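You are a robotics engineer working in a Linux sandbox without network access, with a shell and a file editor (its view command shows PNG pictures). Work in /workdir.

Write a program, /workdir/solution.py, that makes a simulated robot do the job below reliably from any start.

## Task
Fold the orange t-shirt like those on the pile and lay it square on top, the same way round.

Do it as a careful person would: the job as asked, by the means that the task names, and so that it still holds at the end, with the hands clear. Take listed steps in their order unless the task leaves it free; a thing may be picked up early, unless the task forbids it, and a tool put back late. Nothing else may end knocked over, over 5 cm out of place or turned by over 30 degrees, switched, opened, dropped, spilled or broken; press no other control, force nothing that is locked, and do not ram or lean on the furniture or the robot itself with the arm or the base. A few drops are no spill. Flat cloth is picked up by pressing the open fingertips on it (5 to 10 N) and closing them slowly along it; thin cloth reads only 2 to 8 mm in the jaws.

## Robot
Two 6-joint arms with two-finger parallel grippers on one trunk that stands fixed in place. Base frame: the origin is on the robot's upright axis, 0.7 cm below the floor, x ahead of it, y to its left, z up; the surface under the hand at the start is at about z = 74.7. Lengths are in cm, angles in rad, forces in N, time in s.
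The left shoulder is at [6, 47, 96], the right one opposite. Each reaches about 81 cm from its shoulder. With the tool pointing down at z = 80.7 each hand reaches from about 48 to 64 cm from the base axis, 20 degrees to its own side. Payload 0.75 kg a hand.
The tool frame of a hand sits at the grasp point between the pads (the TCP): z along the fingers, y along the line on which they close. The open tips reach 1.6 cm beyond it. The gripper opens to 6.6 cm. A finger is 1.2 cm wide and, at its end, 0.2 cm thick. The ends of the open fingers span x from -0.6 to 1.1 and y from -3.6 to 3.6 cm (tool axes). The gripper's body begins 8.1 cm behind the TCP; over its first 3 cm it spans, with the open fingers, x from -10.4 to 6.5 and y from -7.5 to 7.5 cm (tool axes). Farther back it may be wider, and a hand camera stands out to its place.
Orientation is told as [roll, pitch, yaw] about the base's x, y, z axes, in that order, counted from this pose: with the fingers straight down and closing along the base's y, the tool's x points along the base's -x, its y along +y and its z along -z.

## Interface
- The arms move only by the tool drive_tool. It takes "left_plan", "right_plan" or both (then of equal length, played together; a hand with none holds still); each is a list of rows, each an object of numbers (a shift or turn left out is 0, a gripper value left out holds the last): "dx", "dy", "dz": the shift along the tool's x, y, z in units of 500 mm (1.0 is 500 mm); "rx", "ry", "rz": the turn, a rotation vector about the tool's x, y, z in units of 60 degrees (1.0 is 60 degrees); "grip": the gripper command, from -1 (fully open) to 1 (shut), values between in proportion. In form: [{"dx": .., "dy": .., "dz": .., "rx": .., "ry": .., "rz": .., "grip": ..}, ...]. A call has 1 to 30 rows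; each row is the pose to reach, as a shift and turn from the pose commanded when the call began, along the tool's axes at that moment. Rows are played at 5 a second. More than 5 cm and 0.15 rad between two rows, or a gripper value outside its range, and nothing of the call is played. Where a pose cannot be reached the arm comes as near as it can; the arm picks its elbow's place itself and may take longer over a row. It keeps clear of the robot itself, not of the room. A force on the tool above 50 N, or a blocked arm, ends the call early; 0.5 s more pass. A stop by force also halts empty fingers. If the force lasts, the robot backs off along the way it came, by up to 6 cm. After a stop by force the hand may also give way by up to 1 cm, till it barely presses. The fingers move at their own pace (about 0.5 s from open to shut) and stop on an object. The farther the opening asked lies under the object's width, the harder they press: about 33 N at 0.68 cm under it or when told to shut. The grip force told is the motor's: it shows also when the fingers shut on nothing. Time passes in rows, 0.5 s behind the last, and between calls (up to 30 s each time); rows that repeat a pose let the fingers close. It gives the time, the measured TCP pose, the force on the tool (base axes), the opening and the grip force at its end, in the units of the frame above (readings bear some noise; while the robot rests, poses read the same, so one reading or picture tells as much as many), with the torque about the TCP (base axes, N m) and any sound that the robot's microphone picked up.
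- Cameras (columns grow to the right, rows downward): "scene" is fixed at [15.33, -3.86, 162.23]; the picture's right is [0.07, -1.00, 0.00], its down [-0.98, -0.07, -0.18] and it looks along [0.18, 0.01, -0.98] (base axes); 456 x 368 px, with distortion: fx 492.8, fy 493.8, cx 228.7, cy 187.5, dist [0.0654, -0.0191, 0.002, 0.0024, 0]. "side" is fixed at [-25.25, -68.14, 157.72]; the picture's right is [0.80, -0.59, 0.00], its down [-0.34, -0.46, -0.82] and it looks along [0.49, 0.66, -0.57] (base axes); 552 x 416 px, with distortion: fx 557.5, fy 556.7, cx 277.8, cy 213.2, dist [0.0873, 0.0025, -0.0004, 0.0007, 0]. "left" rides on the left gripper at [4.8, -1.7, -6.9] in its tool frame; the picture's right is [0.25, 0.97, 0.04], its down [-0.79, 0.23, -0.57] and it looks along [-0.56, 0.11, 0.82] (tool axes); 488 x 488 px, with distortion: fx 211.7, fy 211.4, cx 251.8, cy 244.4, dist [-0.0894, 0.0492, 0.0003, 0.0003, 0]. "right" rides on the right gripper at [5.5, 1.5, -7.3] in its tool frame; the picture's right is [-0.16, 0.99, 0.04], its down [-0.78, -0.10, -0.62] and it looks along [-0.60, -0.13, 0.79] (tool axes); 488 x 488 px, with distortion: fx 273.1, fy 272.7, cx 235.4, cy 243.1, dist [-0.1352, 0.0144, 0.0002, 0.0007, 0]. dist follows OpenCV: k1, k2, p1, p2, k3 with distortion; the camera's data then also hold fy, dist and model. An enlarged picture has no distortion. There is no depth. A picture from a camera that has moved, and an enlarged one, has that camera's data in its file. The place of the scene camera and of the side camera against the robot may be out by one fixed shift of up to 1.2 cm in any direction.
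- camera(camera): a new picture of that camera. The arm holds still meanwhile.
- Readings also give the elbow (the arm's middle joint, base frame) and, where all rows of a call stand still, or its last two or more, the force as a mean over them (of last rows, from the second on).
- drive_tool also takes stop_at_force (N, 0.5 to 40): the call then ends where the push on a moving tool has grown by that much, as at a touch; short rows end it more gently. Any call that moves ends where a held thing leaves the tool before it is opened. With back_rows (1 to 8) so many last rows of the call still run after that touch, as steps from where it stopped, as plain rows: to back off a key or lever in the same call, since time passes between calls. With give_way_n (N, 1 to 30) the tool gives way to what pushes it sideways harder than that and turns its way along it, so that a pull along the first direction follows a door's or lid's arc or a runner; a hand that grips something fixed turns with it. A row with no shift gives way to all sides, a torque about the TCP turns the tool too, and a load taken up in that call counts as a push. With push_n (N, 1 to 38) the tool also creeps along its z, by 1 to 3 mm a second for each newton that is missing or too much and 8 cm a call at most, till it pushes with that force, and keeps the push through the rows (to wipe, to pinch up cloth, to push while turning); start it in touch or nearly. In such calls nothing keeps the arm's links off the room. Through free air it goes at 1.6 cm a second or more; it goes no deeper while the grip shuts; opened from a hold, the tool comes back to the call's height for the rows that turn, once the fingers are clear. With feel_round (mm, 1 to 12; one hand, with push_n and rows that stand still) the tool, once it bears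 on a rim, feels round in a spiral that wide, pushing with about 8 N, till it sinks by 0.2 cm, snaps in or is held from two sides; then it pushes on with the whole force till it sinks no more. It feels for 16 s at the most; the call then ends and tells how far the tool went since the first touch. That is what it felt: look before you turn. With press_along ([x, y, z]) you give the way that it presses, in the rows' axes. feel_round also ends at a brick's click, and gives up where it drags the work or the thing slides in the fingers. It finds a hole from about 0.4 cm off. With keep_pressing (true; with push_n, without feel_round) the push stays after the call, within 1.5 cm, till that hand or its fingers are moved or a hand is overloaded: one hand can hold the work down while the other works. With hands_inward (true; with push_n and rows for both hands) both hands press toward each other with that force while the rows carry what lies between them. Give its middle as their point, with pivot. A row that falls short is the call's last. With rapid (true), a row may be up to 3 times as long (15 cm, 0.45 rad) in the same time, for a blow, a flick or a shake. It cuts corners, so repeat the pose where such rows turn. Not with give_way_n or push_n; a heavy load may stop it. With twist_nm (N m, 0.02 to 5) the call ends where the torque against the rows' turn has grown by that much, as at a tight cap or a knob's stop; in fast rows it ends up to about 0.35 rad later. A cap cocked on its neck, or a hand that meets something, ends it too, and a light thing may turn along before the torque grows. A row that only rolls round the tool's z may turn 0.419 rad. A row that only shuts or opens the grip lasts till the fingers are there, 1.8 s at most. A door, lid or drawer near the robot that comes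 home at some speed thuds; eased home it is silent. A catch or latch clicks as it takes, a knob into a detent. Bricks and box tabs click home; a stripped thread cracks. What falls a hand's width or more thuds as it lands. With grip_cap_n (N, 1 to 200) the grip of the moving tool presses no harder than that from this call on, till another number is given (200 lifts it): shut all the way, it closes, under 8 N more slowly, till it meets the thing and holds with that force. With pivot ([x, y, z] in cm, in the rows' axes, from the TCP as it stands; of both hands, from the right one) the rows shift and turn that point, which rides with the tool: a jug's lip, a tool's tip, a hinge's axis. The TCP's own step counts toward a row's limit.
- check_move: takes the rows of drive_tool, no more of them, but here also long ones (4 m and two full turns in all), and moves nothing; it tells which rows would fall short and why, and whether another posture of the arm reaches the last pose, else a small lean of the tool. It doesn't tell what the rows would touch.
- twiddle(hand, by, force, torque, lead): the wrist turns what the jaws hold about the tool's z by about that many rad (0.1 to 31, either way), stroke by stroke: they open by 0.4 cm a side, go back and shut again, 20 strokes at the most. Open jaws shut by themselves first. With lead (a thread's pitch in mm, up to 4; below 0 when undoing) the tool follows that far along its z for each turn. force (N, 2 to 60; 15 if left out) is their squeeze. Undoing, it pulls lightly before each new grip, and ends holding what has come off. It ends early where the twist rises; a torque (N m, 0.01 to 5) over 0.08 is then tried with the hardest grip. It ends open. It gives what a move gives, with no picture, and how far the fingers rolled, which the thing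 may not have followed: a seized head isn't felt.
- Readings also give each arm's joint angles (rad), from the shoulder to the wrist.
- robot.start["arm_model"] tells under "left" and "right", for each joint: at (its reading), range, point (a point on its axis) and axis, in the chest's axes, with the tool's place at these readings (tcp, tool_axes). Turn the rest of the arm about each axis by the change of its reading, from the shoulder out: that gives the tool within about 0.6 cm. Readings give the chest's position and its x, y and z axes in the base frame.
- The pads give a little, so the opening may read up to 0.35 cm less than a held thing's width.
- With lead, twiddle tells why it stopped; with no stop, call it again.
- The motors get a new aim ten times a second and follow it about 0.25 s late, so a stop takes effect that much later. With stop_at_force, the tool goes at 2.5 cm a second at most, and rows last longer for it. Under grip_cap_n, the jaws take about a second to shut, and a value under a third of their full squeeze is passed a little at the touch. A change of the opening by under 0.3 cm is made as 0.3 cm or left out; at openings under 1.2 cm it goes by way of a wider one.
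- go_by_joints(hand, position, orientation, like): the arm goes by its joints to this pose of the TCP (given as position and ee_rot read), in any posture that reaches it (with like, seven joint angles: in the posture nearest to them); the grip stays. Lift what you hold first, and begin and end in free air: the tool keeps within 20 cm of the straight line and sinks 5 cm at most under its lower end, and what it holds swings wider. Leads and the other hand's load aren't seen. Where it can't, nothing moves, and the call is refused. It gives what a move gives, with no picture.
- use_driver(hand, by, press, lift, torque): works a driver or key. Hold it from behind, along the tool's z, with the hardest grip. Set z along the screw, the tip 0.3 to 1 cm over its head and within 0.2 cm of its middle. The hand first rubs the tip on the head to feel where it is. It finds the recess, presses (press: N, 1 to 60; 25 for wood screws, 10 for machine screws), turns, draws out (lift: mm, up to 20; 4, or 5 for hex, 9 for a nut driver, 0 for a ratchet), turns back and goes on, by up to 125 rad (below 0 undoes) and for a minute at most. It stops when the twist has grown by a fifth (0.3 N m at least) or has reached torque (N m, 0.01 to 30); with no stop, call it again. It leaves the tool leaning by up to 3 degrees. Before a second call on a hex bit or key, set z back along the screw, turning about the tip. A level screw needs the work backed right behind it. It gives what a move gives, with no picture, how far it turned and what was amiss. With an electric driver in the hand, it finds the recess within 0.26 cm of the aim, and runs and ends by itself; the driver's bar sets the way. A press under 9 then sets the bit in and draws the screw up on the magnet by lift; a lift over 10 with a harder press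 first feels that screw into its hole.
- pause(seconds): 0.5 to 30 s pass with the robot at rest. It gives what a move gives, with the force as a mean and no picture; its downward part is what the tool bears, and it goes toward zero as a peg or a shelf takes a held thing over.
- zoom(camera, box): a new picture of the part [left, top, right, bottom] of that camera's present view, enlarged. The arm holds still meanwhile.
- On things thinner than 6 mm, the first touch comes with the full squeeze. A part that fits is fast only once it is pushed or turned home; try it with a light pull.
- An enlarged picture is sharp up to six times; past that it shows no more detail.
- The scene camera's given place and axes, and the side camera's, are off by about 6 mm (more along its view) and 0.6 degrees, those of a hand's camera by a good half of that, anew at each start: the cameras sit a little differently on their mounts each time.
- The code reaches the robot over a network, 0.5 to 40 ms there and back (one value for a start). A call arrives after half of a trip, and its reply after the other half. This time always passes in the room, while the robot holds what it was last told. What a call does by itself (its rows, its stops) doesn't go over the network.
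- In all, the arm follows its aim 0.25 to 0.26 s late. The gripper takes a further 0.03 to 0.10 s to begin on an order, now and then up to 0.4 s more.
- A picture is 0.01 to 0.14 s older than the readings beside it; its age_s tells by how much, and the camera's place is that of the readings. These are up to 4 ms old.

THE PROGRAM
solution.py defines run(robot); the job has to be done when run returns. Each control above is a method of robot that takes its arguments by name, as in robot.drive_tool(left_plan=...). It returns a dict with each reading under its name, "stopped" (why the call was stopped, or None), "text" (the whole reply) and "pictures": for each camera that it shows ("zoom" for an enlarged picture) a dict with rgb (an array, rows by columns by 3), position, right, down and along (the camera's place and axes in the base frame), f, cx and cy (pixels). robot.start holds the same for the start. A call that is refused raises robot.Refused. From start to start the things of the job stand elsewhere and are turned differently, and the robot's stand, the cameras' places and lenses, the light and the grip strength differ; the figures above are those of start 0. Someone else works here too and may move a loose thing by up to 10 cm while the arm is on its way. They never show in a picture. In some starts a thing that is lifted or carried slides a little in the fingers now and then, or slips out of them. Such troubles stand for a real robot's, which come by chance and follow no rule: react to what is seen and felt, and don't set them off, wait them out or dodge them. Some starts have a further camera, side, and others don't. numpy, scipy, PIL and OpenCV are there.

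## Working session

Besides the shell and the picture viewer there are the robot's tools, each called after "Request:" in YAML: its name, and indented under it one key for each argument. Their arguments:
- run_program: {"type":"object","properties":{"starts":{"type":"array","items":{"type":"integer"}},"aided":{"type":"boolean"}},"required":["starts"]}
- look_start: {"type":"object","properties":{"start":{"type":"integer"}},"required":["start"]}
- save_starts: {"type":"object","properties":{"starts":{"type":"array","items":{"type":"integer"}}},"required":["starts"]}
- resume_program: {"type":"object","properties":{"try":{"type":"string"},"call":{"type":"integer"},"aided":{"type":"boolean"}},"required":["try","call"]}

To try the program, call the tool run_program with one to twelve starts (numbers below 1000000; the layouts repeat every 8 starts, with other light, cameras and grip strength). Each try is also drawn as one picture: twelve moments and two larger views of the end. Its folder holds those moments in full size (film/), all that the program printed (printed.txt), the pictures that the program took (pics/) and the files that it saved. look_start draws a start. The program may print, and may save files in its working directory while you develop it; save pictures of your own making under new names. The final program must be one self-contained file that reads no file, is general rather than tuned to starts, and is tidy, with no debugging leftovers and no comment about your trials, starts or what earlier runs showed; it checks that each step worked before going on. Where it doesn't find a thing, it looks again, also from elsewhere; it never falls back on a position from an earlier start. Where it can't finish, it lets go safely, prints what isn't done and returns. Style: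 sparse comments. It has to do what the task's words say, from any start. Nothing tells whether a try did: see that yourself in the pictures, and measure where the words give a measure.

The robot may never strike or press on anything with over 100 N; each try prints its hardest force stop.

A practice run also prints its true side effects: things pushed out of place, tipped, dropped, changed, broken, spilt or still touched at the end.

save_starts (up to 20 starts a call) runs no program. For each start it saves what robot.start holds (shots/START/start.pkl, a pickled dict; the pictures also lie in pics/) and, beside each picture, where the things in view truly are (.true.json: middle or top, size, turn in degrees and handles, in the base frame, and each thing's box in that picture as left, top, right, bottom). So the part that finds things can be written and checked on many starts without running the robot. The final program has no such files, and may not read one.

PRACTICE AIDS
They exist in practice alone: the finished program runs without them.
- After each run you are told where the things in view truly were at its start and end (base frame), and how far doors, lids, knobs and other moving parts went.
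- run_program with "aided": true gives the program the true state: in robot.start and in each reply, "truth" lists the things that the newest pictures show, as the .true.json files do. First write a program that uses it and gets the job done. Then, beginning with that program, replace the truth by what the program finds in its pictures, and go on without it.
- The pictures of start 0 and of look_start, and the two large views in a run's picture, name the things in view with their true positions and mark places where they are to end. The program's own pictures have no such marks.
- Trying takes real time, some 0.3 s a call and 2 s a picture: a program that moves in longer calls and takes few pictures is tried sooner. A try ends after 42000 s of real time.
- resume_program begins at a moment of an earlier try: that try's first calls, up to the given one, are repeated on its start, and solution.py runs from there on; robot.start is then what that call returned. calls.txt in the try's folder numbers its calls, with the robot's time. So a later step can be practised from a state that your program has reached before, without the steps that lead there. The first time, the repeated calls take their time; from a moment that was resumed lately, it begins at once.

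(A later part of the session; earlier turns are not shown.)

```bash
cd /workdir/dev; cat job.py unfold.py
```

```text
STATIONS = ((34, 21, 119, -.035), (37.5, 20, 120, .15), (41, 19, 120, .34))
PILE_STATIONS = ((44, 44, 120, .3), (36, 46, 119, 0))
SEARCH_STATIONS = ((54, 36, 118, .45), (48, 13, 116, .4))
FOLDED = Block((0, 0), 0, 21.5, 19.5, 5.6)
THIN = .1
BITE = 3.9
import os, re; VAR = int(np.random.default_rng().integers(1000)); log('VAR', VAR, os.getcwd())  #D


class Failed(Exception):
    """The job cannot be finished."""


class Setback(Exception):
    """A step did not work; the shirt has to be looked at anew."""


class Missed(Setback):
    """A pinch caught nothing; the shirt still lies as it did."""


def expect(condition, trouble, kind=Setback):
    if not condition:
        raise kind(trouble)


class Bench:
    """Looking at the table, and the ways in which the hands handle cloth on it."""

    def __init__(self, robot):
        self.robot, self.rig = robot, Rig(robot)
        self.hands = self.left, self.right = self.rig.hands
        self.pile, self.covered, self.misses = None, False, []
        self.count = 0; self.truth = {}  #D

    def tiles(self, camera):
        rows, columns = self.robot.start['pictures'][camera]['rgb'].shape[:2]
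        w, h = columns // 2 + 6, rows // 2 + 6
        boxes = [[u, v, u + w, v + h] for v in ((0, rows - h) if camera == 'scene' else (0,)) for u in (0, columns - w)]
        replies = [self.robot.zoom(camera=camera, box=box) for box in boxes]
        self.truth.update({(t['name'], round(t['top_z']) if 'folded' in t['name'] else 0): t for r in replies for t in r.get('truth') or []})  #D
        return [reply['pictures']['zoom'] for reply in replies]

    def park(self, hands):
        routes = {}
        for hand in hands:
            raised, home = at(hand.pos, max(hand.pos[2], 100)), np.array([30, 45 * hand.side, 112])
            routes[hand] = [(raised, None), ((raised + home) / 2, upright(hand.outward(raised))), (home, DOWN, OPEN)]
        if not self.rig.move(routes):
            for hand in hands:
                hand.pos, hand.rot = routes[hand][-1][:2]
        for hand in hands:
            self.rig.settle(hand)

    def shoot(self, further):
        self.truth = {}  #D
        self.park(self.hands)
        views = [View(self.tiles('scene'))]
        for station in STATIONS + further:
            x, y, z, tilt = station
            hands = [self.right] if station in PILE_STATIONS else self.hands
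            self.rig.move({h: [((x, y * h.side, z), upright(0, tilt))] for h in hands}, rest=1)
            views += [View(self.tiles(h.name), (h.seen_pos, h.seen_rot)) for h in hands]
        return views

    def survey(self):
        """Line the cameras up, find the table by sight and touch, and find the pile."""
        self.known = views = self.shoot(PILE_STATIONS)
        z, links = register(views, [], 74.7, 2)
        self.table = find_table(views, np.concatenate([pairs[:, 0] for _, _, pairs in links]))
        self.top = polygon(self.table)
        for view in views:
            view.classify(z, self.top)
        self.z = self.touch(views, z)
        log('table z %.2f stereo %.2f' % (self.z, z), self.table.round(0).tolist())  #D
        self.rig.floor = self.z - .6
        links = register(views, [], self.z, .1, rough=False)[1]
        log('links', [sum(len(p) for a, b, p in links if v in (a, b)) for v in views])  #D
        sight = self.interpret(views, 'survey')
        self.home = Pose(*self.pile.centre, self.pile.angle)
        return sight

    def touch(self, views, z):
        room = ndimage.distance_transform_edt(self.top & ~np.any([v.cloth for v in views], 0)) / SCALE
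        hand = self.left
        spot = GRID.reshape(-1, 2)[np.argmax(np.minimum(room, 10) - .3 * abs(distance(GRID, hand.shoulder[:2]) - 46) - 9 * (GRID[..., 0] < 32))]
        self.rig.move({hand: [(at(spot, z + 20), DOWN), (at(spot, z + TIP + 4), DOWN)]})
        for _ in range(4):
            self.rig.move({hand: [(at(spot, z + TIP - 5), DOWN)]}, step=.5, stop_at_force=6)
            height = hand.seen_pos[2]
            self.rig.move({hand: [(hand.pos - .4 * UP, DOWN)]})
            if hand.seen_pos[2] > height - .25:
                self.rig.move({hand: [(at(spot, z + 20), DOWN)]})
                return height - TIP
        raise Failed('the table was not felt')

    def look(self, tag, further=()):
        views = self.shoot(further)
        for view, known in zip(views, self.known):
            view.error = known.error
        register(views[len(self.known):], self.known, self.z, .01)
        return self.interpret(views, tag)

    def glance(self, tag):
        """A look with the fixed camera alone, while the hands stay where they are."""
        view = View(self.tiles('scene'))
        view.error = self.known[0].error
        view.classify(self.z, self.top)
        sight = Sight([view], self.z, self.top, self.pile)
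        self.dump(sight, tag)  #D
        return sight

    def interpret(self, views, tag):
        for view in views:
            view.classify(self.z, self.top)
        pile = follow_block(views, self.z, self.pile) if self.covered else find_block(views, self.z, FOLDED, self.pile and self.pile.centre)
        if pile and (not self.pile or self.pile.guessed or distance(pile.centre, self.pile.centre) > 1.5 or len(views) >= len(self.known)):
            self.pile = pile
            log('pile', pile.centre, round(np.degrees(pile.angle)), np.array([pile.length, pile.width, pile.height]))  #D
        sight = Sight(views, self.z, self.top, self.pile)
        missing = 'pile' if not self.pile or self.pile.guessed else 'shirt' if sight.area < 100 and not self.covered else None
        if self.pile: self.dump(sight, tag)  #D
        if missing and len(views) <= len(self.known):
            return self.look(tag, PILE_STATIONS + SEARCH_STATIONS)
        expect(not missing, f'the {missing} was not found', Failed)
        return sight

    def dump(self, sight, tag):  #D
        self.count += 1; V = sight.views  #D
        self.tee = self.truth.get(('orange t-shirt', 0)); t = self.tee or {}  #D
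        log('LOOK', self.count, tag, 'area %.0f' % sight.area, t.get('own_corners'), t.get('neck'), t.get('lies_open'), 'real %.0f' % (time.time() - T0))  #D
        slabs = sorted((t for t in self.truth.values() if 'folded' in t['name']), key=lambda t: -t['top_z']); log(' slabs', [t['centre'][:2] for t in slabs])  #D
        if self.covered and slabs and t: P = Pose(*slabs[0]['centre'][:2], self.pile.angle); log(' true', P.local(np.array(t['corners'])[:, :2]).round(1).tolist(), 'pile', P.local(np.array(slabs[0]['corners'])[:, :2]).round(1).tolist(), 'neck', P.local(t['neck'][:2]), 'thick %.1f' % (t['top_z'] - slabs[0]['top_z']))  #D
        pack = [([{k: (cv2.imencode('.jpg', v, [cv2.IMWRITE_JPEG_QUALITY, 96])[1] if k == 'rgb' else v) for k, v in tile.items()} for tile in v.tiles], v.tool, v.error) for v in V]  #D
        pickle.dump(dict(views=pack, z=self.z, table=self.table, pile=self.pile.__dict__, truth=list(self.truth.values()), mask=np.packbits(sight.mask)), open('look%02d_%s.pkl' % (self.count, tag), 'wb'))  #D
        W = [v.seen * (1 / (1 + (distance(GRID, v.origin[:2]) / (v.origin[2] - self.z) * 3) ** 2)) ** 4 * (v.rgb.max(2) > 40) for v in V]  #D
        im = (sum(v.rgb * w[..., None] for v, w in zip(V, W)) / np.maximum(sum(W), 1e-12)[..., None]).clip(0, 255).astype('u1')  #D
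        cv2.imwrite('look%02d_%s.jpg' % (self.count, tag), im[..., ::-1])  #D

    def snap(self, tag, camera, point, size):  #D
        r_ = self.robot.camera(camera=camera); c = r_['pictures'][camera]; d = np.asarray(point) - c['position']; w = d @ c['along']  #D
        u, v, r = c['cx'] + c['f'] * (d @ c['right']) / w, c['cy'] + c['f'] * (d @ c['down']) / w, min(c['f'] * size / 2 / abs(w), 180)  #D
        u, v = np.clip(u, r, c['rgb'].shape[1] - r), np.clip(v, r, c['rgb'].shape[0] - r)  #D
        im = self.robot.zoom(camera=camera, box=[int(u - r), int(v - r), int(u + r), int(v + r)])['pictures']['zoom']['rgb']  #D
        t = next((t for t in r_.get('truth') or [] if 'own_corners' in t), None); t and log(' snap', tag, t['own_corners'], t['neck'], [h.gap for h in self.hands])  #D
        self.count += 1; cv2.imwrite('snap%02d_%s.jpg' % (self.count, tag), (im if camera in ('scene', 'side') else im[::-1, ::-1])[..., ::-1])  #D

    def watch(self, hand, eye, target):  #D
        d = np.subtract(target, eye); far = distance(hand.pos, eye) > 1  #D
        if far: self.rig.move({hand: [(at(eye, 104), upright(heading(d), .3), OPEN), (eye, upright(heading(d), np.pi / 2 + np.arcsin(unit(d)[2]) - .1))]})  #D

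    def peek(self, tag, always=False):  #D
        if always or tag in ('hung', 'lifted', 'above', 'half', 'lain'):  #D
            c = (self.left.fingertips + self.right.fingertips) / 2  #D
            self.snap(tag, 'side' if 'side' in self.robot.start['pictures'] else 'scene', at(c, (c[2] + self.z) / 2), 60 if tag in ('hung', 'taut') else 44)  #D

    def near_edge(self, *ys):
        return np.interp(ys, self.table[[0, 3], 1], self.table[[0, 3], 0]).max()

    @property
    def hem_line(self):
        return max(self.near_edge(-14, 14) + 1.5, 26.5)

    @property
    def pile_edge(self):
        return self.pile.corners()[:, 1].max()

    def carry(self, *stages, **options):
        """Move hands that hold cloth through stages, each of which has a pose for every hand."""
        expect(self.rig.move({h: [stage[h] for stage in stages] for h in stages[0]}, **options), 'an arm could not follow')
        self.check_hold(stages[0])

    def check_hold(self, hands, kind=Setback):
        expect(all(THIN < h.gap < 2.5 for h in hands), 'a hand has no hold of the cloth', kind)

    def pinch_rot(self, hand, spot, way):
        return hand.pinching([at(spot, self.z), at(spot - 2.6 * way, self.z)], heading(way))

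    def pinch(self, grips, gap=4.6, rots=None, tries=2):
        """grips: for each hand the spot where its fingers are to meet, and the way in which one of them sweeps there."""
        rots, sweeps, above = dict(rots or {}), {}, {}
        for hand, (spot, way) in grips.items():
            rot = rots.setdefault(hand, self.pinch_rot(hand, spot, way))
            log('pinch', hand.name, spot, round(np.degrees(heading(way))), None if rot is None else np.degrees(Rot.from_matrix(rot @ DOWN.T).as_euler('xyz')).round())  #D
            expect(rot is not None, 'the cloth is out of reach')
            sweeps[hand] = gap / 2 * at(rot[:2, 1] * (1 if rot[:2, 1] @ way > 0 else -1), -abs(rot[2, 1]))
            above[hand] = at(spot, self.z) - sweeps[hand] - (TIP + .9) * rot[:, 2]

        # Coming from behind takes up the joints' friction before the sweep begins.
        behind = {h: above[h] - 2 * unit(at(sweeps[h], 0)) for h in grips}
        routes = {h: [(behind[h] + 14 * UP, rots[h], opening(gap)), (behind[h] + 3.3 * UP, rots[h])] for h in grips}
        self.misses += [spot for spot, _ in grips.values()]
        expect(self.rig.move(routes, rest=1), 'an arm could not get to the cloth')
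        self.rig.steer({h: (above[h], rots[h]) for h in grips})
        self.press([{h: (h.pos + t * sweeps[h], h.rot, opening((1 - t) * gap)) for h in grips} for t in (0, 0, *np.linspace(0, 1, 7), 1)], 6)
        empty = {h: (spot + 1.6 * way, way) for h, (spot, way) in grips.items() if h.gap <= THIN}
        self.misses[-len(grips):] = [grips[h][0] for h in empty]
        if empty and tries > 1:
            self.let_go(empty)
            self.pinch(empty, gap, rots, tries - 1)
        self.check_hold(grips, Missed)

    def press(self, rows, force):
        before = {h: h.seen_pos - h.pos for h in rows[0]}
        if self.rig.play(rows, push_n=force):
            for hand in before:
                hand.pos = hand.pos + hand.rot[:, 2] * (.2 - (hand.lag + before[hand]) @ hand.rot[:, 2])
                hand.adrift = True

    def slide(self, hand, start, end, height):
        """Slide folded cloth from one pose to another, with the open fingertips pressed on its middle."""
        spin = wrap(end.angle - start.angle)
        farther = max(start, end, key=lambda p: distance(p.origin, hand.shoulder[:2]))
        yaw = hand.outward(farther.origin) - spin * (farther is end)
        first, last = ({hand: (at(p.origin, self.z + height + TIP), upright(a), OPEN)} for p, a in ((start, yaw), (end, yaw + spin)))
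        pos, rot = first[hand][:2]
        expect(self.rig.move({hand: [(pos + 12 * UP, rot, OPEN), (pos + 3.5 * UP, rot)]}, rest=1), 'an arm could not get to the cloth')
        self.rig.steer({hand: (pos + .5 * UP, rot)})
        offset = hand.pos - pos - 1.2 * UP
        rows = [row[hand] for row in [first] * 3 + between(first, last, 1.8, .1)]
        self.press([{hand: (pos + offset, hand.reaching(pos + offset, rot, .3), OPEN)} for pos, rot, _ in rows], 4)
        self.peek('slid')  #D
        self.rig.move({hand: [(hand.pos - at(hand.lag, -3), None), (hand.pos - at(hand.lag, -12), None)]}, step=2)

    def let_go(self, hands, gap=4.5):
        self.rig.move({h: [(None, None, opening(gap)), (None, None), (h.pos + 10 * UP, None)] for h in hands})
HANG = 55
HEM_SPAN = 28
APART = np.array([.5, -.5])


class Spreader(Bench):
    """Getting the shirt to lie open and face down, its hem towards the robot."""

    def grip_at(self, sight, tip):
        way = sight.inward(tip, 5)
        return tip + BITE * way, way

    def spare(self, hand, sight, tip):
        """How well the hand gets to a tip; negative if it cannot pinch there, or has kept missing there."""
        spot, way = self.grip_at(sight, tip)
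        hopeless = (depth_inside(self.table, spot) < 1.5 or depth_inside(self.pile.corners(), [spot, spot - 5 * way]).max() > -4.5
                    or sum(distance(spot, miss) < 3.5 for miss in self.misses) > 2)
        return -1 if hopeless or self.pinch_rot(hand, spot, way) is None else 71 - distance(spot, hand.shoulder[:2])

    def trail(self, hand, sight, tip):
        """Lift the shirt by one tip and lower it halfway, so that its lowest tip lies free; gives the way it went."""
        self.pinch({hand: self.grip_at(sight, tip)}, gap=5.6)
        start, way = np.array([max(self.near_edge(0) + 16, 40), -4 * hand.side]), np.array([0, hand.side])
        rot = upright(hand.outward(start))
        self.carry(*({hand: pose} for pose in (
            (hand.pos + 22 * UP, upright(hand.yaw)), (at(start, self.z + HANG + 6), rot), (None, None),
            (at(start, self.z + HANG - 1), rot), (at(start + 25 * way, self.z + HANG - 24), rot))))
        return way

    def drop(self, hand, way):
        self.carry({hand: (at(hand.pos[:2] + (10 if hand is self.left else 2) * way, self.z + 9), None)})
        self.let_go([hand], JAWS)
        self.lead = -way

    def pair(self, xs, ys, heights):
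        """Poses of both hands with their fingertips at these places over the table."""
        places = np.broadcast_arrays(xs, ys, heights)
        return {h: (np.array([x, y, self.z + TIP + height]), upright(h.turned)) for h, x, y, height in zip(self.hands, *places)}

    def line_of_hands(self):
        return wrap(heading(self.left.pos - self.right.pos) - np.pi / 2)

    def wheel(self, centre, span, height, angle=0):
        """Raise both hands and turn the line between them, till it runs across that heading."""
        a, b = (h.pos[:2] for h in self.hands)
        first, last = np.array([*(a + b) / 2, distance(a, b), self.line_of_hands()]), np.array([*centre, span, angle])
        stages = [{}, {}, {}, {}]
        for hand in self.hands:
            shares = np.array([0, .3, .65, 1])
            spots = [p[:2] + hand.side * p[2] / 2 * frame(p[3])[1] for p in first + np.outer(shares, last - first)]
            rolls = np.interp(shares, (0, 1), [wrap(hand.yaw - hand.outward(spots[0])), wrap(hand.turned - hand.outward(spots[-1]))])
            for stage, spot, roll, level in zip(stages, spots, rolls, (14, .72 * height, height, height)):
                stage[hand] = at(spot, max(hand.pos[2], self.z + TIP + level)), upright(hand.outward(spot) + roll)
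        self.carry(*stages)

    def lay_taut(self):
        """Stretch the held shirt between the hands and lay it down towards the robot."""
        for hand in self.hands:
            hand.turned = np.clip(wrap(hand.yaw - self.line_of_hands() + hand.side * .6), -1.1, 1.1) - hand.side * .6
        self.wheel((57, 0), 38, 42)
        for span in np.arange(42, 58, 3):
            self.carry(self.pair(57, span * APART, 42))
            reached = distance(self.left.seen_pos, self.right.seen_pos)
            log('span %.1f reached %.1f' % (span, reached))  #D
            if span - reached > 2.6:
                break
        self.peek('taut')  #D
        ys, near = (reached - 1) * APART, max(self.near_edge(-25, 25) + 4, 28.5)
        self.carry(*(self.pair(x, ys, height) for x, height in ((70, 39), (58, 27), (near + 6, 6), (near + 1, 3), (near, 1.8))), rapid=True)
        self.let_go(self.hands)
        self.lead = np.array([1, 0])

    def spread(self, hand, sight, tip):
        """Hold the shirt by this tip and by the one that then hangs lowest, and lay it down taut."""
        other = self.right if hand is self.left else self.left
        self.park([other])
        way = self.trail(hand, sight, tip)
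        sight = self.glance('trail')
        tip = min(sight.tips(), key=lambda p: p @ way)
        if self.spare(other, sight, tip) < 0 or distance(tip, hand.pos[:2]) < 14:
            return self.drop(hand, way)
        self.pinch({other: self.grip_at(sight, tip)}, gap=5.6)
        self.lay_taut()

    def take_tips(self, sight, tips):
        """Pinch the first tip with the left hand and the second with the right; False if they cannot."""
        ahead, abreast = unit(tips[0] - tips[1])
        if abreast < -.25 or min(self.spare(h, sight, tip) for h, tip in zip(self.hands, tips)) < 0:
            return False
        grips = {h: self.grip_at(sight, tip) for h, tip in zip(self.hands, tips)}
        if abreast < .35:
            near = self.right if ahead > 0 else self.left
            self.pinch({near: grips.pop(near)}, gap=5.2)
            self.carry({near: (near.pos + [1, 8 * near.side, 5], None)})
        self.pinch(grips, gap=5.2)
        return True

    def lay_by_hem(self):
        """Hang the shirt from its hem corners, swing it out and lay it down towards the robot."""
        for hand in self.hands:
            hand.turned = np.copysign(np.pi / 2, wrap(hand.yaw - self.line_of_hands()))
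        x = self.hem_line + 2.8
        self.wheel((54, 0), HEM_SPAN + 1.5, 52)
        self.peek('hung')  #D
        path = (54, 52), (54, 52), (69.5, 49.5), *[(69.5, 49.5)] * (1 + VAR % 2), (57.5, 32.5), (x + 5, 6.5), (x + 1, 3.5)
        self.carry(*(self.pair(x, (HEM_SPAN + .03 * height) * APART, height) for x, height in path), step=5.3, rapid=True)
        self.rig.steer(self.pair(x, HEM_SPAN * APART, 1.5), step=2)

    def change_hands(self):
        """Set the hem down along the line between the arms, and let each hand take the other's corner."""
        xs = np.array([54, max(self.near_edge(-3, 20) + 5, 30)])
        for hand, x in zip(self.hands, xs):
            out = hand.outward((x, -2))
            hand.turned = out + np.clip(np.copysign(np.pi / 2, wrap(hand.yaw - self.line_of_hands())) - np.pi / 2 - out, -2.4, 2.4)
        self.wheel((xs.mean(), 19), np.ptp(xs), 46, -np.pi / 2)
        self.carry(self.pair(xs, 22, 21), self.pair(xs, 3, 5), self.pair(xs, -2, 1.8))
        self.let_go(self.hands)
        sight = self.look('across')
        tips = [min(sight.tips(), key=lambda tip: distance(tip, (x, -5))) for x in (xs[1] - 3, xs[0] + 3)]
        expect(distance(*tips) > 20 and self.take_tips(sight, tips), 'the hem corners do not lie free')

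    def open_out(self, face_up):
        """With the hem corners in hand, lay the shirt flat on its front."""
        if not face_up:
            self.lay_by_hem()
        if face_up or self.glance('face').face_up:
            self.change_hands()
            self.lay_by_hem()
        self.rig.move({h: [(None, None, opening(2.5)), (h.pos + [-1.5, 3.5 * h.side, .5], None)] for h in self.hands}, step=1.2)
        self.let_go(self.hands)
        self.lead = np.array([1, 0])

    def loosen(self, sight, sides):
        """One step towards two known corners that the hands can take."""
        def nearer(tip):
            return max(self.hands, key=lambda h: self.spare(h, sight, tip) + .01 * h.side * tip[1])

        def handy(tips):
            return [tip for tip in tips if self.spare(nearer(tip), sight, tip) > 0]
        cuffs, tips = handy(side.cuff for side in sides), handy(sight.tips()) or handy(outline(sight.mask)[::4 * SCALE])
        expect(tips, 'the shirt lies out of reach', Failed)
        if self.lead is None and not cuffs:
            hand = self.left if self.spare(self.left, sight, tips[0]) > 3 else nearer(tips[0])
            return self.drop(hand, self.trail(hand, sight, tips[0]))
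        tip = cuffs[0] if cuffs else max(tips[:5], key=lambda t: t @ self.lead)
        self.spread(nearer(tip), sight, tip)
```

```bash
cd /workdir/dev; cat fold.py stack.py main.py
```

```text
TAPER = 3.5
CURL = 1.7


class Folder(Spreader):
    """Folding the open shirt: both sides in, then the hem up to the collar."""

    def fold_over(self, hands, creases, targets, heights, way, rots):
        """Carry the pinched edges over their creases to the targets, and wipe them flat there."""
        for share, rounds in ((1, 2), (.35, 1), (0, 1)):
            spots, levels = targets + share * (creases - targets), heights + share * (.85 * distance(creases, targets) + .3)
            self.rig.steer({h: h.touching(at(xy, self.z + level), rot) for h, xy, level, rot in zip(hands, spots, levels, rots)}, rounds, step=2)
            self.check_hold(hands)
            log('over', [(h.fingertips - at(xy, self.z)).round(1).tolist() for h, xy in zip(hands, spots)])  #D
        self.peek('over')  #D
        wipes = [min(5, 1.4 * (73.5 - distance(xy, h.shoulder[:2]))) for h, xy in zip(hands, targets)]
        self.rig.move({h: [(h.pos + at(.3 * way, 0), rot, opening(2.5)), (h.pos + at(wipe * way, .6), rot)]
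                       for h, rot, wipe in zip(hands, rots, wipes)}, step=.9)
        self.peek('wiped')  #D
        self.rig.move({h: [(h.pos + 10 * UP, rot)] for h, rot in zip(hands, rots)})

    def fold_side(self, sight, pose, sign, line, heights):
        """Fold one side in by its sleeve and its hem corner; line is how far from the middle the crease passes the chest."""
        hands, out = self.hands[::sign], sign * pose.axes[1]
        chest, waist = pose.world([[CUFF[0], sign * (line + CURL)], [HEM[0], sign * (line + CURL - TAPER)]])
        axis = unit(chest - waist)
        hem = sight.edge(pose.world([-35, 11 * sign]), -pose.axes[0])
        corner = sight.edge(hem + max(2.8, 28.6 - hem[0]) * pose.axes[0], out)

        # The sleeve is taken as near to the shoulder as the hand can carry it over.
        places = np.arange(-9.5, -19, -.5)
        edges = sign * sight.sides_at(pose, places)[:, int(sign < 0)]
        for place, edge in zip(places, edges):
            spots = np.array([pose.world([place, sign * min(edge - 3.4, 20.5)]), corner - 3.5 * out])
            creases = chest + np.outer((spots - chest) @ axis, axis)
            targets = 2 * creases - spots + np.outer([-.5, -.8], axis)
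            if edge > edges.max() - 3 and distance(targets[0], hands[0].shoulder[:2]) < 72:
                break
        log('fold side', sign, pose.local(spots).round(1).tolist(), line, targets.round(1).tolist())  #D
        self.pinch({h: (spot, -out) for h, spot in zip(hands, spots)}, gap=5)
        sleeve_rot, hem_rot = (upright(2 * pose.angle - h.yaw, tilt) for h, tilt in zip(hands, (.5, 0)))
        self.fold_over(hands, creases, targets, heights, -out, [sleeve_rot, turn(.45 * sign * at(axis, 0)) @ hem_rot])

    def fold_second_side(self, pose, line):
        sight = self.look('half')
        marks = np.concatenate([along([NAPE, NECK]), along([NAPE, NECK, SHOULDER], -1), along([ARMPIT, HEM, HEM_MIDDLE], -1)])
        pose = refine(sight, pose, marks)
        edge = sight.sides_at(pose, range(-42, -5, 3))[:, 0]
        log('half', pose.origin, np.degrees(pose.angle), 'edge', edge, 'fit', np.mean(misfit(sight, pose, marks) < 1.5), sight.face_up)  #D
        expect(np.mean(misfit(sight, pose, marks) < 1.5) > .7, 'the shirt does not lie flat')
        expect(5.5 < edge.min() and edge.max() < 13, 'the first side is not folded straight')
        chest = edge[-6:].mean()
        self.fold_side(sight, pose, -1, line + .7 * (line + .3 - chest), (2.7, 2.1))
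        return pose

    def fold_hem(self, pose):
        sight = self.look('strip')
        places = np.arange(-43, -5)
        slope, offset = np.polyfit(places[9:] + 20, sight.sides_at(pose, places[9:]).mean(1), 1)
        pose = Pose(*pose.world([-20, offset]), pose.angle + .6 * slope)
        pose = Pose(*pose.world([sight.ends_at(pose, np.arange(-7, 8), 0)[:, 0].reshape(3, 5).max(1)[::2].mean(), 0]), pose.angle)
        edges = sight.sides_at(pose, places)
        widths = edges[:, 0] - edges[:, 1]
        span = max(widths[1:5].mean() - 5.6, 9.6)
        across = edges[1:5].mean() + span * APART
        hems = sight.ends_at(pose, across, -30)[:, 1]
        log('strip', pose.origin, np.degrees(pose.angle), 'widths', widths[::3], 'middles', edges.mean(1)[::3], 'hems', hems)  #D
        expect(abs(widths[-18:].mean() - self.pile.width) < 2.5 and widths.max() < self.pile.width + 3 and widths[2:].min() > 13,
               'the sides are not folded to width')
        held, way = np.column_stack([hems + 3.7, across]), pose.axes[0]
        held[:, 0] += np.maximum(0, self.near_edge(-6, 6) + 5.6 - pose.world(held)[:, 0])

        # The hands stand back to back; they lean, if the robot's front lets them, so that the outer fingers scrape up every layer.
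        lean = np.clip((pose.world(held)[:, 0].min() - 28.6) / 10, -.25, .12)
        rots = {h: upright(pose.angle + 1.45 * h.side, -.22) for h in self.hands}
        self.pinch({h: (spot, way) for h, spot in zip(self.hands, pose.world(held))}, 5.2,
                   {h: turn(-lean * at(pose.axes[1], 0)) @ rot for h, rot in rots.items()})
        self.peek('hem')  #D
        held[:, 1] += APART
        ends = np.column_stack([-1 - held[:, 0] + hems.mean(), held[:, 1] - across.mean() + edges[-18:].mean()])

        # The hands reach the collar only once the strip has been drawn nearer by its raised hem.
        def raised(shift):
            return {h: h.touching(at(spot, self.z + 22), rots[h]) for h, spot in zip(self.hands, pose.world(held + [shift, 0]))}
        self.carry(raised(8), step=2.5)
        self.rig.steer(raised(-2), step=2)
        self.peek('drawn')  #D
        drawn = np.mean([p[0] - pose.local(h.fingertips[:2])[0] for h, p in zip(self.hands, held)]) + 10.2
        n0 = self.tee.get('neck', 0) if self.tee else 0; s = self.glance('drawn'); log('drawn', drawn, 'true', self.tee and distance(n0, self.tee['neck']), 'seen', s.ends_at(pose, np.arange(-7, 8), -22)[:, 0], [h.fingertips[2] - self.z for h in self.hands])  #D
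        pose = Pose(*pose.world([-drawn, 0]), pose.angle)
        self.fold_over(self.hands, pose.world((held + ends) / 2), pose.world(ends), (3.4, 3.4), way, rots.values())
        return pose
PILE_GYRATION = 7.7
CREASE_PLACE = np.array([37.5, 13])
PUSH_TILTS = (*np.arange(.4, .9, .02), *np.arange(.38, .2, -.02))


class Stacker(Folder):
    """Bringing the pile to where both hands reach it, laying the folded shirt on it and pushing it back."""

    def packet(self, sight, pose):
        """Pose of the middle of the folded shirt's crease, the shirt's length, and its width at the crease."""
        pose = Pose(*middle(sight.mask), pose.angle)
        places = np.arange(-7, 8)
        for _ in range(2):
            sides, ends = sight.sides_at(pose, places), sight.ends_at(pose, places, 0)
            skew = (np.polyfit(places, sides.mean(1), 1)[0] - np.polyfit(places, ends[:, 1], 1)[0]) / 2
            pose = Pose(*pose.world([0, sides.mean()]), pose.angle + skew)
        length, widths = np.percentile(ends[:, 0], 80) - ends[:, 1].mean(), sides[:, 0] - sides[:, 1]
        log('packet', pose.origin, np.degrees(pose.angle), 'size %.1f %.1f' % (length, widths.mean()), 'fill %.2f' % (sight.area / length / widths.mean()), ends.T[:, ::2].round(1).tolist(), sides.T[:, ::2].round(1).tolist(), self.tee and (self.tee['corners'], self.tee['top_z'] - self.z))  #D
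        expect(abs(length - 1 - self.pile.length) < 3 and abs(widths.mean() - self.pile.width) < 3.5
               and .85 < sight.area / length / widths.mean() < 1.06, 'the shirt is not folded to size')
        return Pose(*pose.world([ends[:, 1].mean(), sides[:4].mean()]), pose.angle), length, widths[:4].mean()

    def push_course(self, goal):
        """Poses of the pile on an arc towards the goal, and the pose, in the pile's frame, of the fingers that drive it so."""
        pile = self.pile
        shift = distance(goal.origin, pile.centre)
        spin = np.clip(wrap(goal.angle - pile.angle), -.09 * shift, .09 * shift)
        course, length = heading(goal.origin - pile.centre) - spin / 2, shift / np.sinc(spin / 2 / np.pi)
        way, across = frame(course - pile.angle)
        lines = np.outer(np.array([-2.9, 2.9]) - PILE_GYRATION ** 2 * spin / length, across)
        depths = (np.array([pile.length, pile.width]) / 2 + np.sign(way) * lines) / np.maximum(abs(way), 1e-6)
        contacts = lines - np.outer(depths.min(1), way)
        poses = [Pose(*pile.centre + t * length * np.sinc(t * spin / 2 / np.pi) * frame(course + t * spin / 2)[0], pile.angle + t * spin)
                 for t in np.linspace(0, 1, int(length / 1.5) + 2)]
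        return poses, Pose(*contacts.mean(0), heading(contacts[1] - contacts[0]) - np.pi / 2)

    def push_pile(self, goal):
        """Push low against the pile's side with the open fingers, as far as one hand can."""
        poses, fingers = self.push_course(goal)
        routes = {}
        for hand in self.hands:
            route = routes[hand] = []
            flip = abs(wrap(poses[len(poses) // 2].angle + fingers.angle - hand.outward(self.pile.centre))) > 1.9
            for pose, gap in [(poses[0], 3.2), *((pose, -1.6) for pose in poses)]:
                spot, yaw = at(pose.world(fingers.world([-gap, 0])), self.z + 1.4), pose.angle + fingers.angle
                rot = hand.first_to_reach([spot], (upright(yaw, tilt) @ turn(flip * np.pi * UP) for tilt in PUSH_TILTS))
                if rot is None:
                    break
                route.append((spot - TIP * rot[:, 2], rot))
        hand = max(self.hands, key=lambda h: len(routes[h]))
        log('push', self.pile.centre, round(np.degrees(self.pile.angle)), 'to', goal.origin, round(np.degrees(goal.angle)), 'fingers', fingers.origin, round(np.degrees(fingers.angle)), len(poses), [len(r) - 1 for r in routes.values()])  #D
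        if len(routes[hand]) < 3:
            return False
        (start, rot), *route = routes[hand]
        self.rig.move({hand: [(at(start, self.z + 26), upright(hand.outward(start)), OPEN), (start + 13 * UP, rot), (start + 3 * UP, rot)]}, rest=1)
        self.rig.steer({hand: (start, rot)})
        self.rig.move({hand: [(pos + hand.lag * UP, rot) for pos, rot in route]})
        self.rig.steer({hand: route[-1]})
        self.peek('pushed')  #D
        back = hand.pos - hand.lag * [1, 1, 0] - at(3.5 * frame(poses[len(route) - 1].angle + fingers.angle)[0], -1)
        self.rig.move({hand: [(back, None), (back + 15 * UP, None)]})
        self.pile = self.pile.moved(poses[len(route) - 1])
        return True

    def slide_pile(self, goal):
        pile = self.pile
        beyond = Pose(*goal.origin + 2.5 * unit(goal.origin - pile.centre), goal.angle + .1 * wrap(goal.angle - pile.angle))
        self.slide(self.right, Pose(*pile.centre, pile.angle), beyond, pile.height)
        self.pile = pile.moved(goal)

    def make_room(self, sight):
        """Slide the pile aside if it stands where the shirt is to be spread."""
        for _ in range(3):
            if self.pile_edge < -28.5:
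                break
            self.slide_pile(Pose(max(self.pile.centre[0], self.near_edge(-30, -50) + 13), -43, 0))
            sight = self.look('room', PILE_STATIONS)
        return sight

    def bring_together(self, pose):
        """Slide the folded shirt and the pile side by side before the robot."""
        stand = Pose(max(self.near_edge(3, -32) + 12.5, 41), -7, 0)
        for _ in range(5):
            crease, length, width = self.packet(self.look('packet', PILE_STATIONS if self.pile.centre[1] < -20 else ()), pose)
            shirt_there = distance(crease.origin, CREASE_PLACE) < 2 and abs(wrap(crease.angle - np.pi / 2)) < .15
            pile_there = distance(self.pile.centre, stand.origin) < 3 and abs(wrap(self.pile.angle)) < .2
            if shirt_there and pile_there:
                return crease, length, width
            if not shirt_there:
                pose = Pose(*CREASE_PLACE + [0, length / 2] + unit(CREASE_PLACE - crease.origin), np.pi / 2 + .1 * wrap(np.pi / 2 - crease.angle))
                self.slide(self.left, Pose(*crease.world([length / 2, 0]), crease.angle), pose, 2.2)
            if not pile_there:
                self.slide_pile(stand)
        raise Setback('the shirt and the pile could not be brought together')

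    def return_pile(self):
        home = self.home
        x, y = self.pile.centre
        if self.covered and y > -14 and self.push_pile(Pose(np.clip(home.origin[0], x, x + 2.5), max(home.origin[1], -21), 0)):
            self.look('pushed', PILE_STATIONS)
        for _ in range(4):
            if distance(home.origin, self.pile.centre) < 1.5:
                break
            if not self.covered:
                self.slide_pile(home)
            elif not self.push_pile(home):
                break
            self.look('pushed', PILE_STATIONS)
        log('home', home.origin, np.degrees(home.angle))  #D
        return distance(home.origin, self.pile.centre) < 4.5 and abs(wrap(home.angle - self.pile.angle)) < .45

    def holding(self, xy, height, facing, lean, span, tilts=(.4, .4)):
        """Poses of both hands with their fingertips on either side of xy, tilted so that their bodies keep apart."""
        across = at(frame(facing)[1], 0)
        return {h: h.touching(at(xy, self.z + height) + h.side * span / 2 * across, turn(-lean * across) @ upright(facing - h.side * np.pi / 2, tilt))
                for h, tilt in zip(self.hands, tilts)}

    def lay_on_pile(self, pose):
        """The shirt hangs from both ends of its crease; drawn back over the pile, it comes to lie face up."""
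        crease, length, width = self.bring_together(pose)
        pile, facing, span, drop = self.pile, crease.angle - np.pi, max(width - 6, 12.4), length - 2.3
        self.rig.move({self.left: [((44, 24, self.z + 26), upright(-1.7))]})
        self.pinch({h: (crease.world([3.2, -h.side * span / 2]), crease.axes[0]) for h in self.hands}, 6,
                   {h: rot for h, (_, rot) in self.holding(crease.world([3, 0]), 0, facing, -.26, span, (.3, .56)).items()}, tries=1)
        self.carry({h: (h.pos + at(crease.axes[0], 6), None) for h in self.hands}, step=1.5)
        self.peek('lifted')  #D
        tips = crease.local([h.fingertips[:2] for h in self.hands])[:, 1]
        span, aside = np.ptp(tips), -tips.mean()
        log('span', span, 'aside', aside)  #D

        def over(place, height, lean):
            return self.holding(pile.centre + [place, aside] @ pile.axes, pile.height + height, pile.angle, lean, span)
        high, edge, first = pile.height + drop + 6, pile.length / 2, [*crease.world([2, 0]), facing + .3]
        self.carry(self.holding(crease.world([8, 0]), 15, facing, -.1, span, (.3, .56)), self.holding(first, high, first[2], 0, span), step=2.5)
        self.peek('lifted')  #D
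        path = np.linspace(first, [*pile.centre + (edge + 5.5) * pile.axes[0], pile.angle], 5)[1:]
        self.carry(*(self.holding(p, high, p[2], 0, span) for p in path), step=2.5)
        self.rig.steer(over(edge + 5.5, drop - 2.5, 0), step=2, rest=1)
        self.check_hold(self.hands)
        self.peek('above')  #D
        self.covered = True
        self.rig.steer(over(edge - 7, drop - 2.7, .2), 1, step=1.5)
        self.rig.steer(over(edge - 15, drop - 8, .25), 1, step=1.5)
        self.peek('half')  #D
        self.rig.steer(over(.4 - drop / 2, 2.5, .25), step=1.5)
        self.peek('lain')  #D
        self.rig.move({h: [(None, None, opening(4)), (h.pos - 4 * h.rot[:, 2] - at(pile.axes[0], 0), None)] for h in self.hands}, step=1)
        self.rig.move({h: [(h.pos + 10 * UP, None)] for h in self.hands})

    def overhang(self):
        """How far cloth juts out over the pile: for each of two places on the left, the right, the collar's end and the crease."""
        pile = self.pile
        views = self.look('top').views
        level = self.z + pile.height + .8
        for view in views:
            view.classify(level, self.top)
        sight, pose = Sight(views, level, polygon(pile.corners())), Pose(*pile.centre, pile.angle)
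        over = np.concatenate([abs(sight.sides_at(pose, (5, -6))).T - pile.width / 2, abs(sight.ends_at(pose, (5, -5), 0)).T - pile.length / 2])
        log('overhang', over.round(1).tolist(), 'lime', [pose.local(p).round(1).tolist() for v in views for p, r in limes(v, level, 2.5)])  #D
        return over
class Job(Stacker):
    def __init__(self, robot):
        super().__init__(robot)
        self.lead = None
        self.hem_lays, self.fresh = 0, True

    def release(self):
        """Open both hands, after setting down what they still carry."""
        holder = next((h for h in self.hands if h.grip > .9 and h.gap > THIN and h.seen_pos[2] > self.z + 16), None)
        others = [h for h in self.hands if h is not holder]
        self.let_go(others, JAWS)
        self.park(others)
        if holder:
            spot = (42, 26) if holder is self.left else (40, 8)
            rot = upright(holder.outward(spot))
            self.rig.move({holder: [(at(holder.pos, self.z + 45), None), (at(spot, self.z + 45), rot), (at(spot, self.z + 9), rot)]})
            self.let_go([holder], JAWS)
            self.park([holder])

    def insist(self, step, *arguments):
        """Repeat a step whose pinch came up empty."""
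        for _ in range(2):
            try:
                return step(*arguments)
            except Missed:
                log('MISSED')  #D
                self.release()
        return step(*arguments)

    def lies_ready(self, sight, body):
        hem = body.pose.world(HEM_MIDDLE)
        collar_free = body.slopes.mean() - 2 * max(0, body.lacking.max() - 1) > 3.2 - self.hem_lays
        return (body.fit > .88 and body.spans.min() > 18.5 and collar_free and not sight.face_up
                and abs(body.pose.angle) < .15 and abs(hem[1]) < 3.5 and abs(body.pose.world([-17, 0])[1]) < 4
                and -3 < hem[0] - self.hem_line < 2.5)

    def unfold(self, sight, body):
        """Take the hem corners if they lie free, else the cuffs, else any tip."""
        sides = find_sides(sight) if sight.area > 650 else []
        ring = outline(sight.mask)
        hems = [body.hems] if body and body.fit > .85 and self.hem_lays < 3 else []
        cuffs = [body.cuffs] if body and body.spans.min() > 21 else []
        cuffs += [(s.cuff, ring[np.argmax(distance(ring, s.hem))]) for s in sides if distance(ring, s.hem).max() > 46]
        log('SIDES', [(s.sign, round(np.degrees(s.pose.angle)), s.cuff.round().tolist(), s.hem.round().tolist(), False) for s in sides], 'up', sight.face_up)  #D

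        def take(pairs):
            return any(distance(*tips) > 20 and self.take_tips(sight, sorted(tips, key=lambda tip: -tip[1])) for tips in pairs)
        lays, self.hem_lays = self.hem_lays, 0
        if take(hems):
            log('DO open_out')  #D
            wrong_face = sight.face_up and abs(body.pose.angle) < 1.2 and sight.area > 1350
            self.open_out(wrong_face)
            self.hem_lays = 1 if wrong_face else lays + 1
        elif take(cuffs):
            log('DO lay_taut')  #D
            self.lay_taut()
        else:
            log('DO loosen')  #D
            self.loosen(sight, sides)
        self.misses, self.fresh = [], True

    def advance(self, sight):
        """Take the shirt one step on; True once it lies on the pile."""
        body = find_body(sight) if sight.area > 750 else None
        if body: log('BODY', body.pose.world(HEM_MIDDLE), round(np.degrees(wrap(body.pose.angle))), 'fit %.2f surplus %d' % (body.fit, body.surplus), body.spans, body.lacking, body.slopes, sight.face_up)  #D
        if not (body and self.fresh and self.lies_ready(sight, body)):
            self.unfold(sight, body)
            return False
        log('DO fold')  #D
        line, self.fresh = self.pile.width / 2 - 1.1, False
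        self.fold_side(sight, body.pose, 1, line, (2, 1.9))
        pose = self.insist(self.fold_second_side, body.pose, line)
        self.insist(self.lay_on_pile, self.insist(self.fold_hem, pose))
        self.overhang()
        return True

    def work(self, sight):
        for _ in range(30):
            try:
                if self.advance(self.make_room(sight)):
                    return expect(self.return_pile(), 'the pile is not back in its place', Failed)
            except (Setback, self.robot.Refused) as trouble:
                log('SETBACK', trouble)  #D
                self.release()
                self.covered, self.lead = False, None
            sight = self.look('open')
            if time.time() - T0 > LIMIT: raise Failed('out of time')  #D
        raise Failed('the shirt is not folded')


def run(robot):
    job = Job(robot)
    try:
        job.work(job.survey())
        log('DONE')  #D
    except (Failed, Setback, robot.Refused) as trouble:
        job.release()
        print('Not done:', trouble)
        log('FAILED', trouble)  #D
    except Exception: import traceback; log(traceback.format_exc()); print(traceback.format_exc()[-150:])  #D
    pickle.dump(TRACK, open('track.pkl', 'wb')); log('real', time.time() - T0)  #D
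LIMIT = 4200  #D
```

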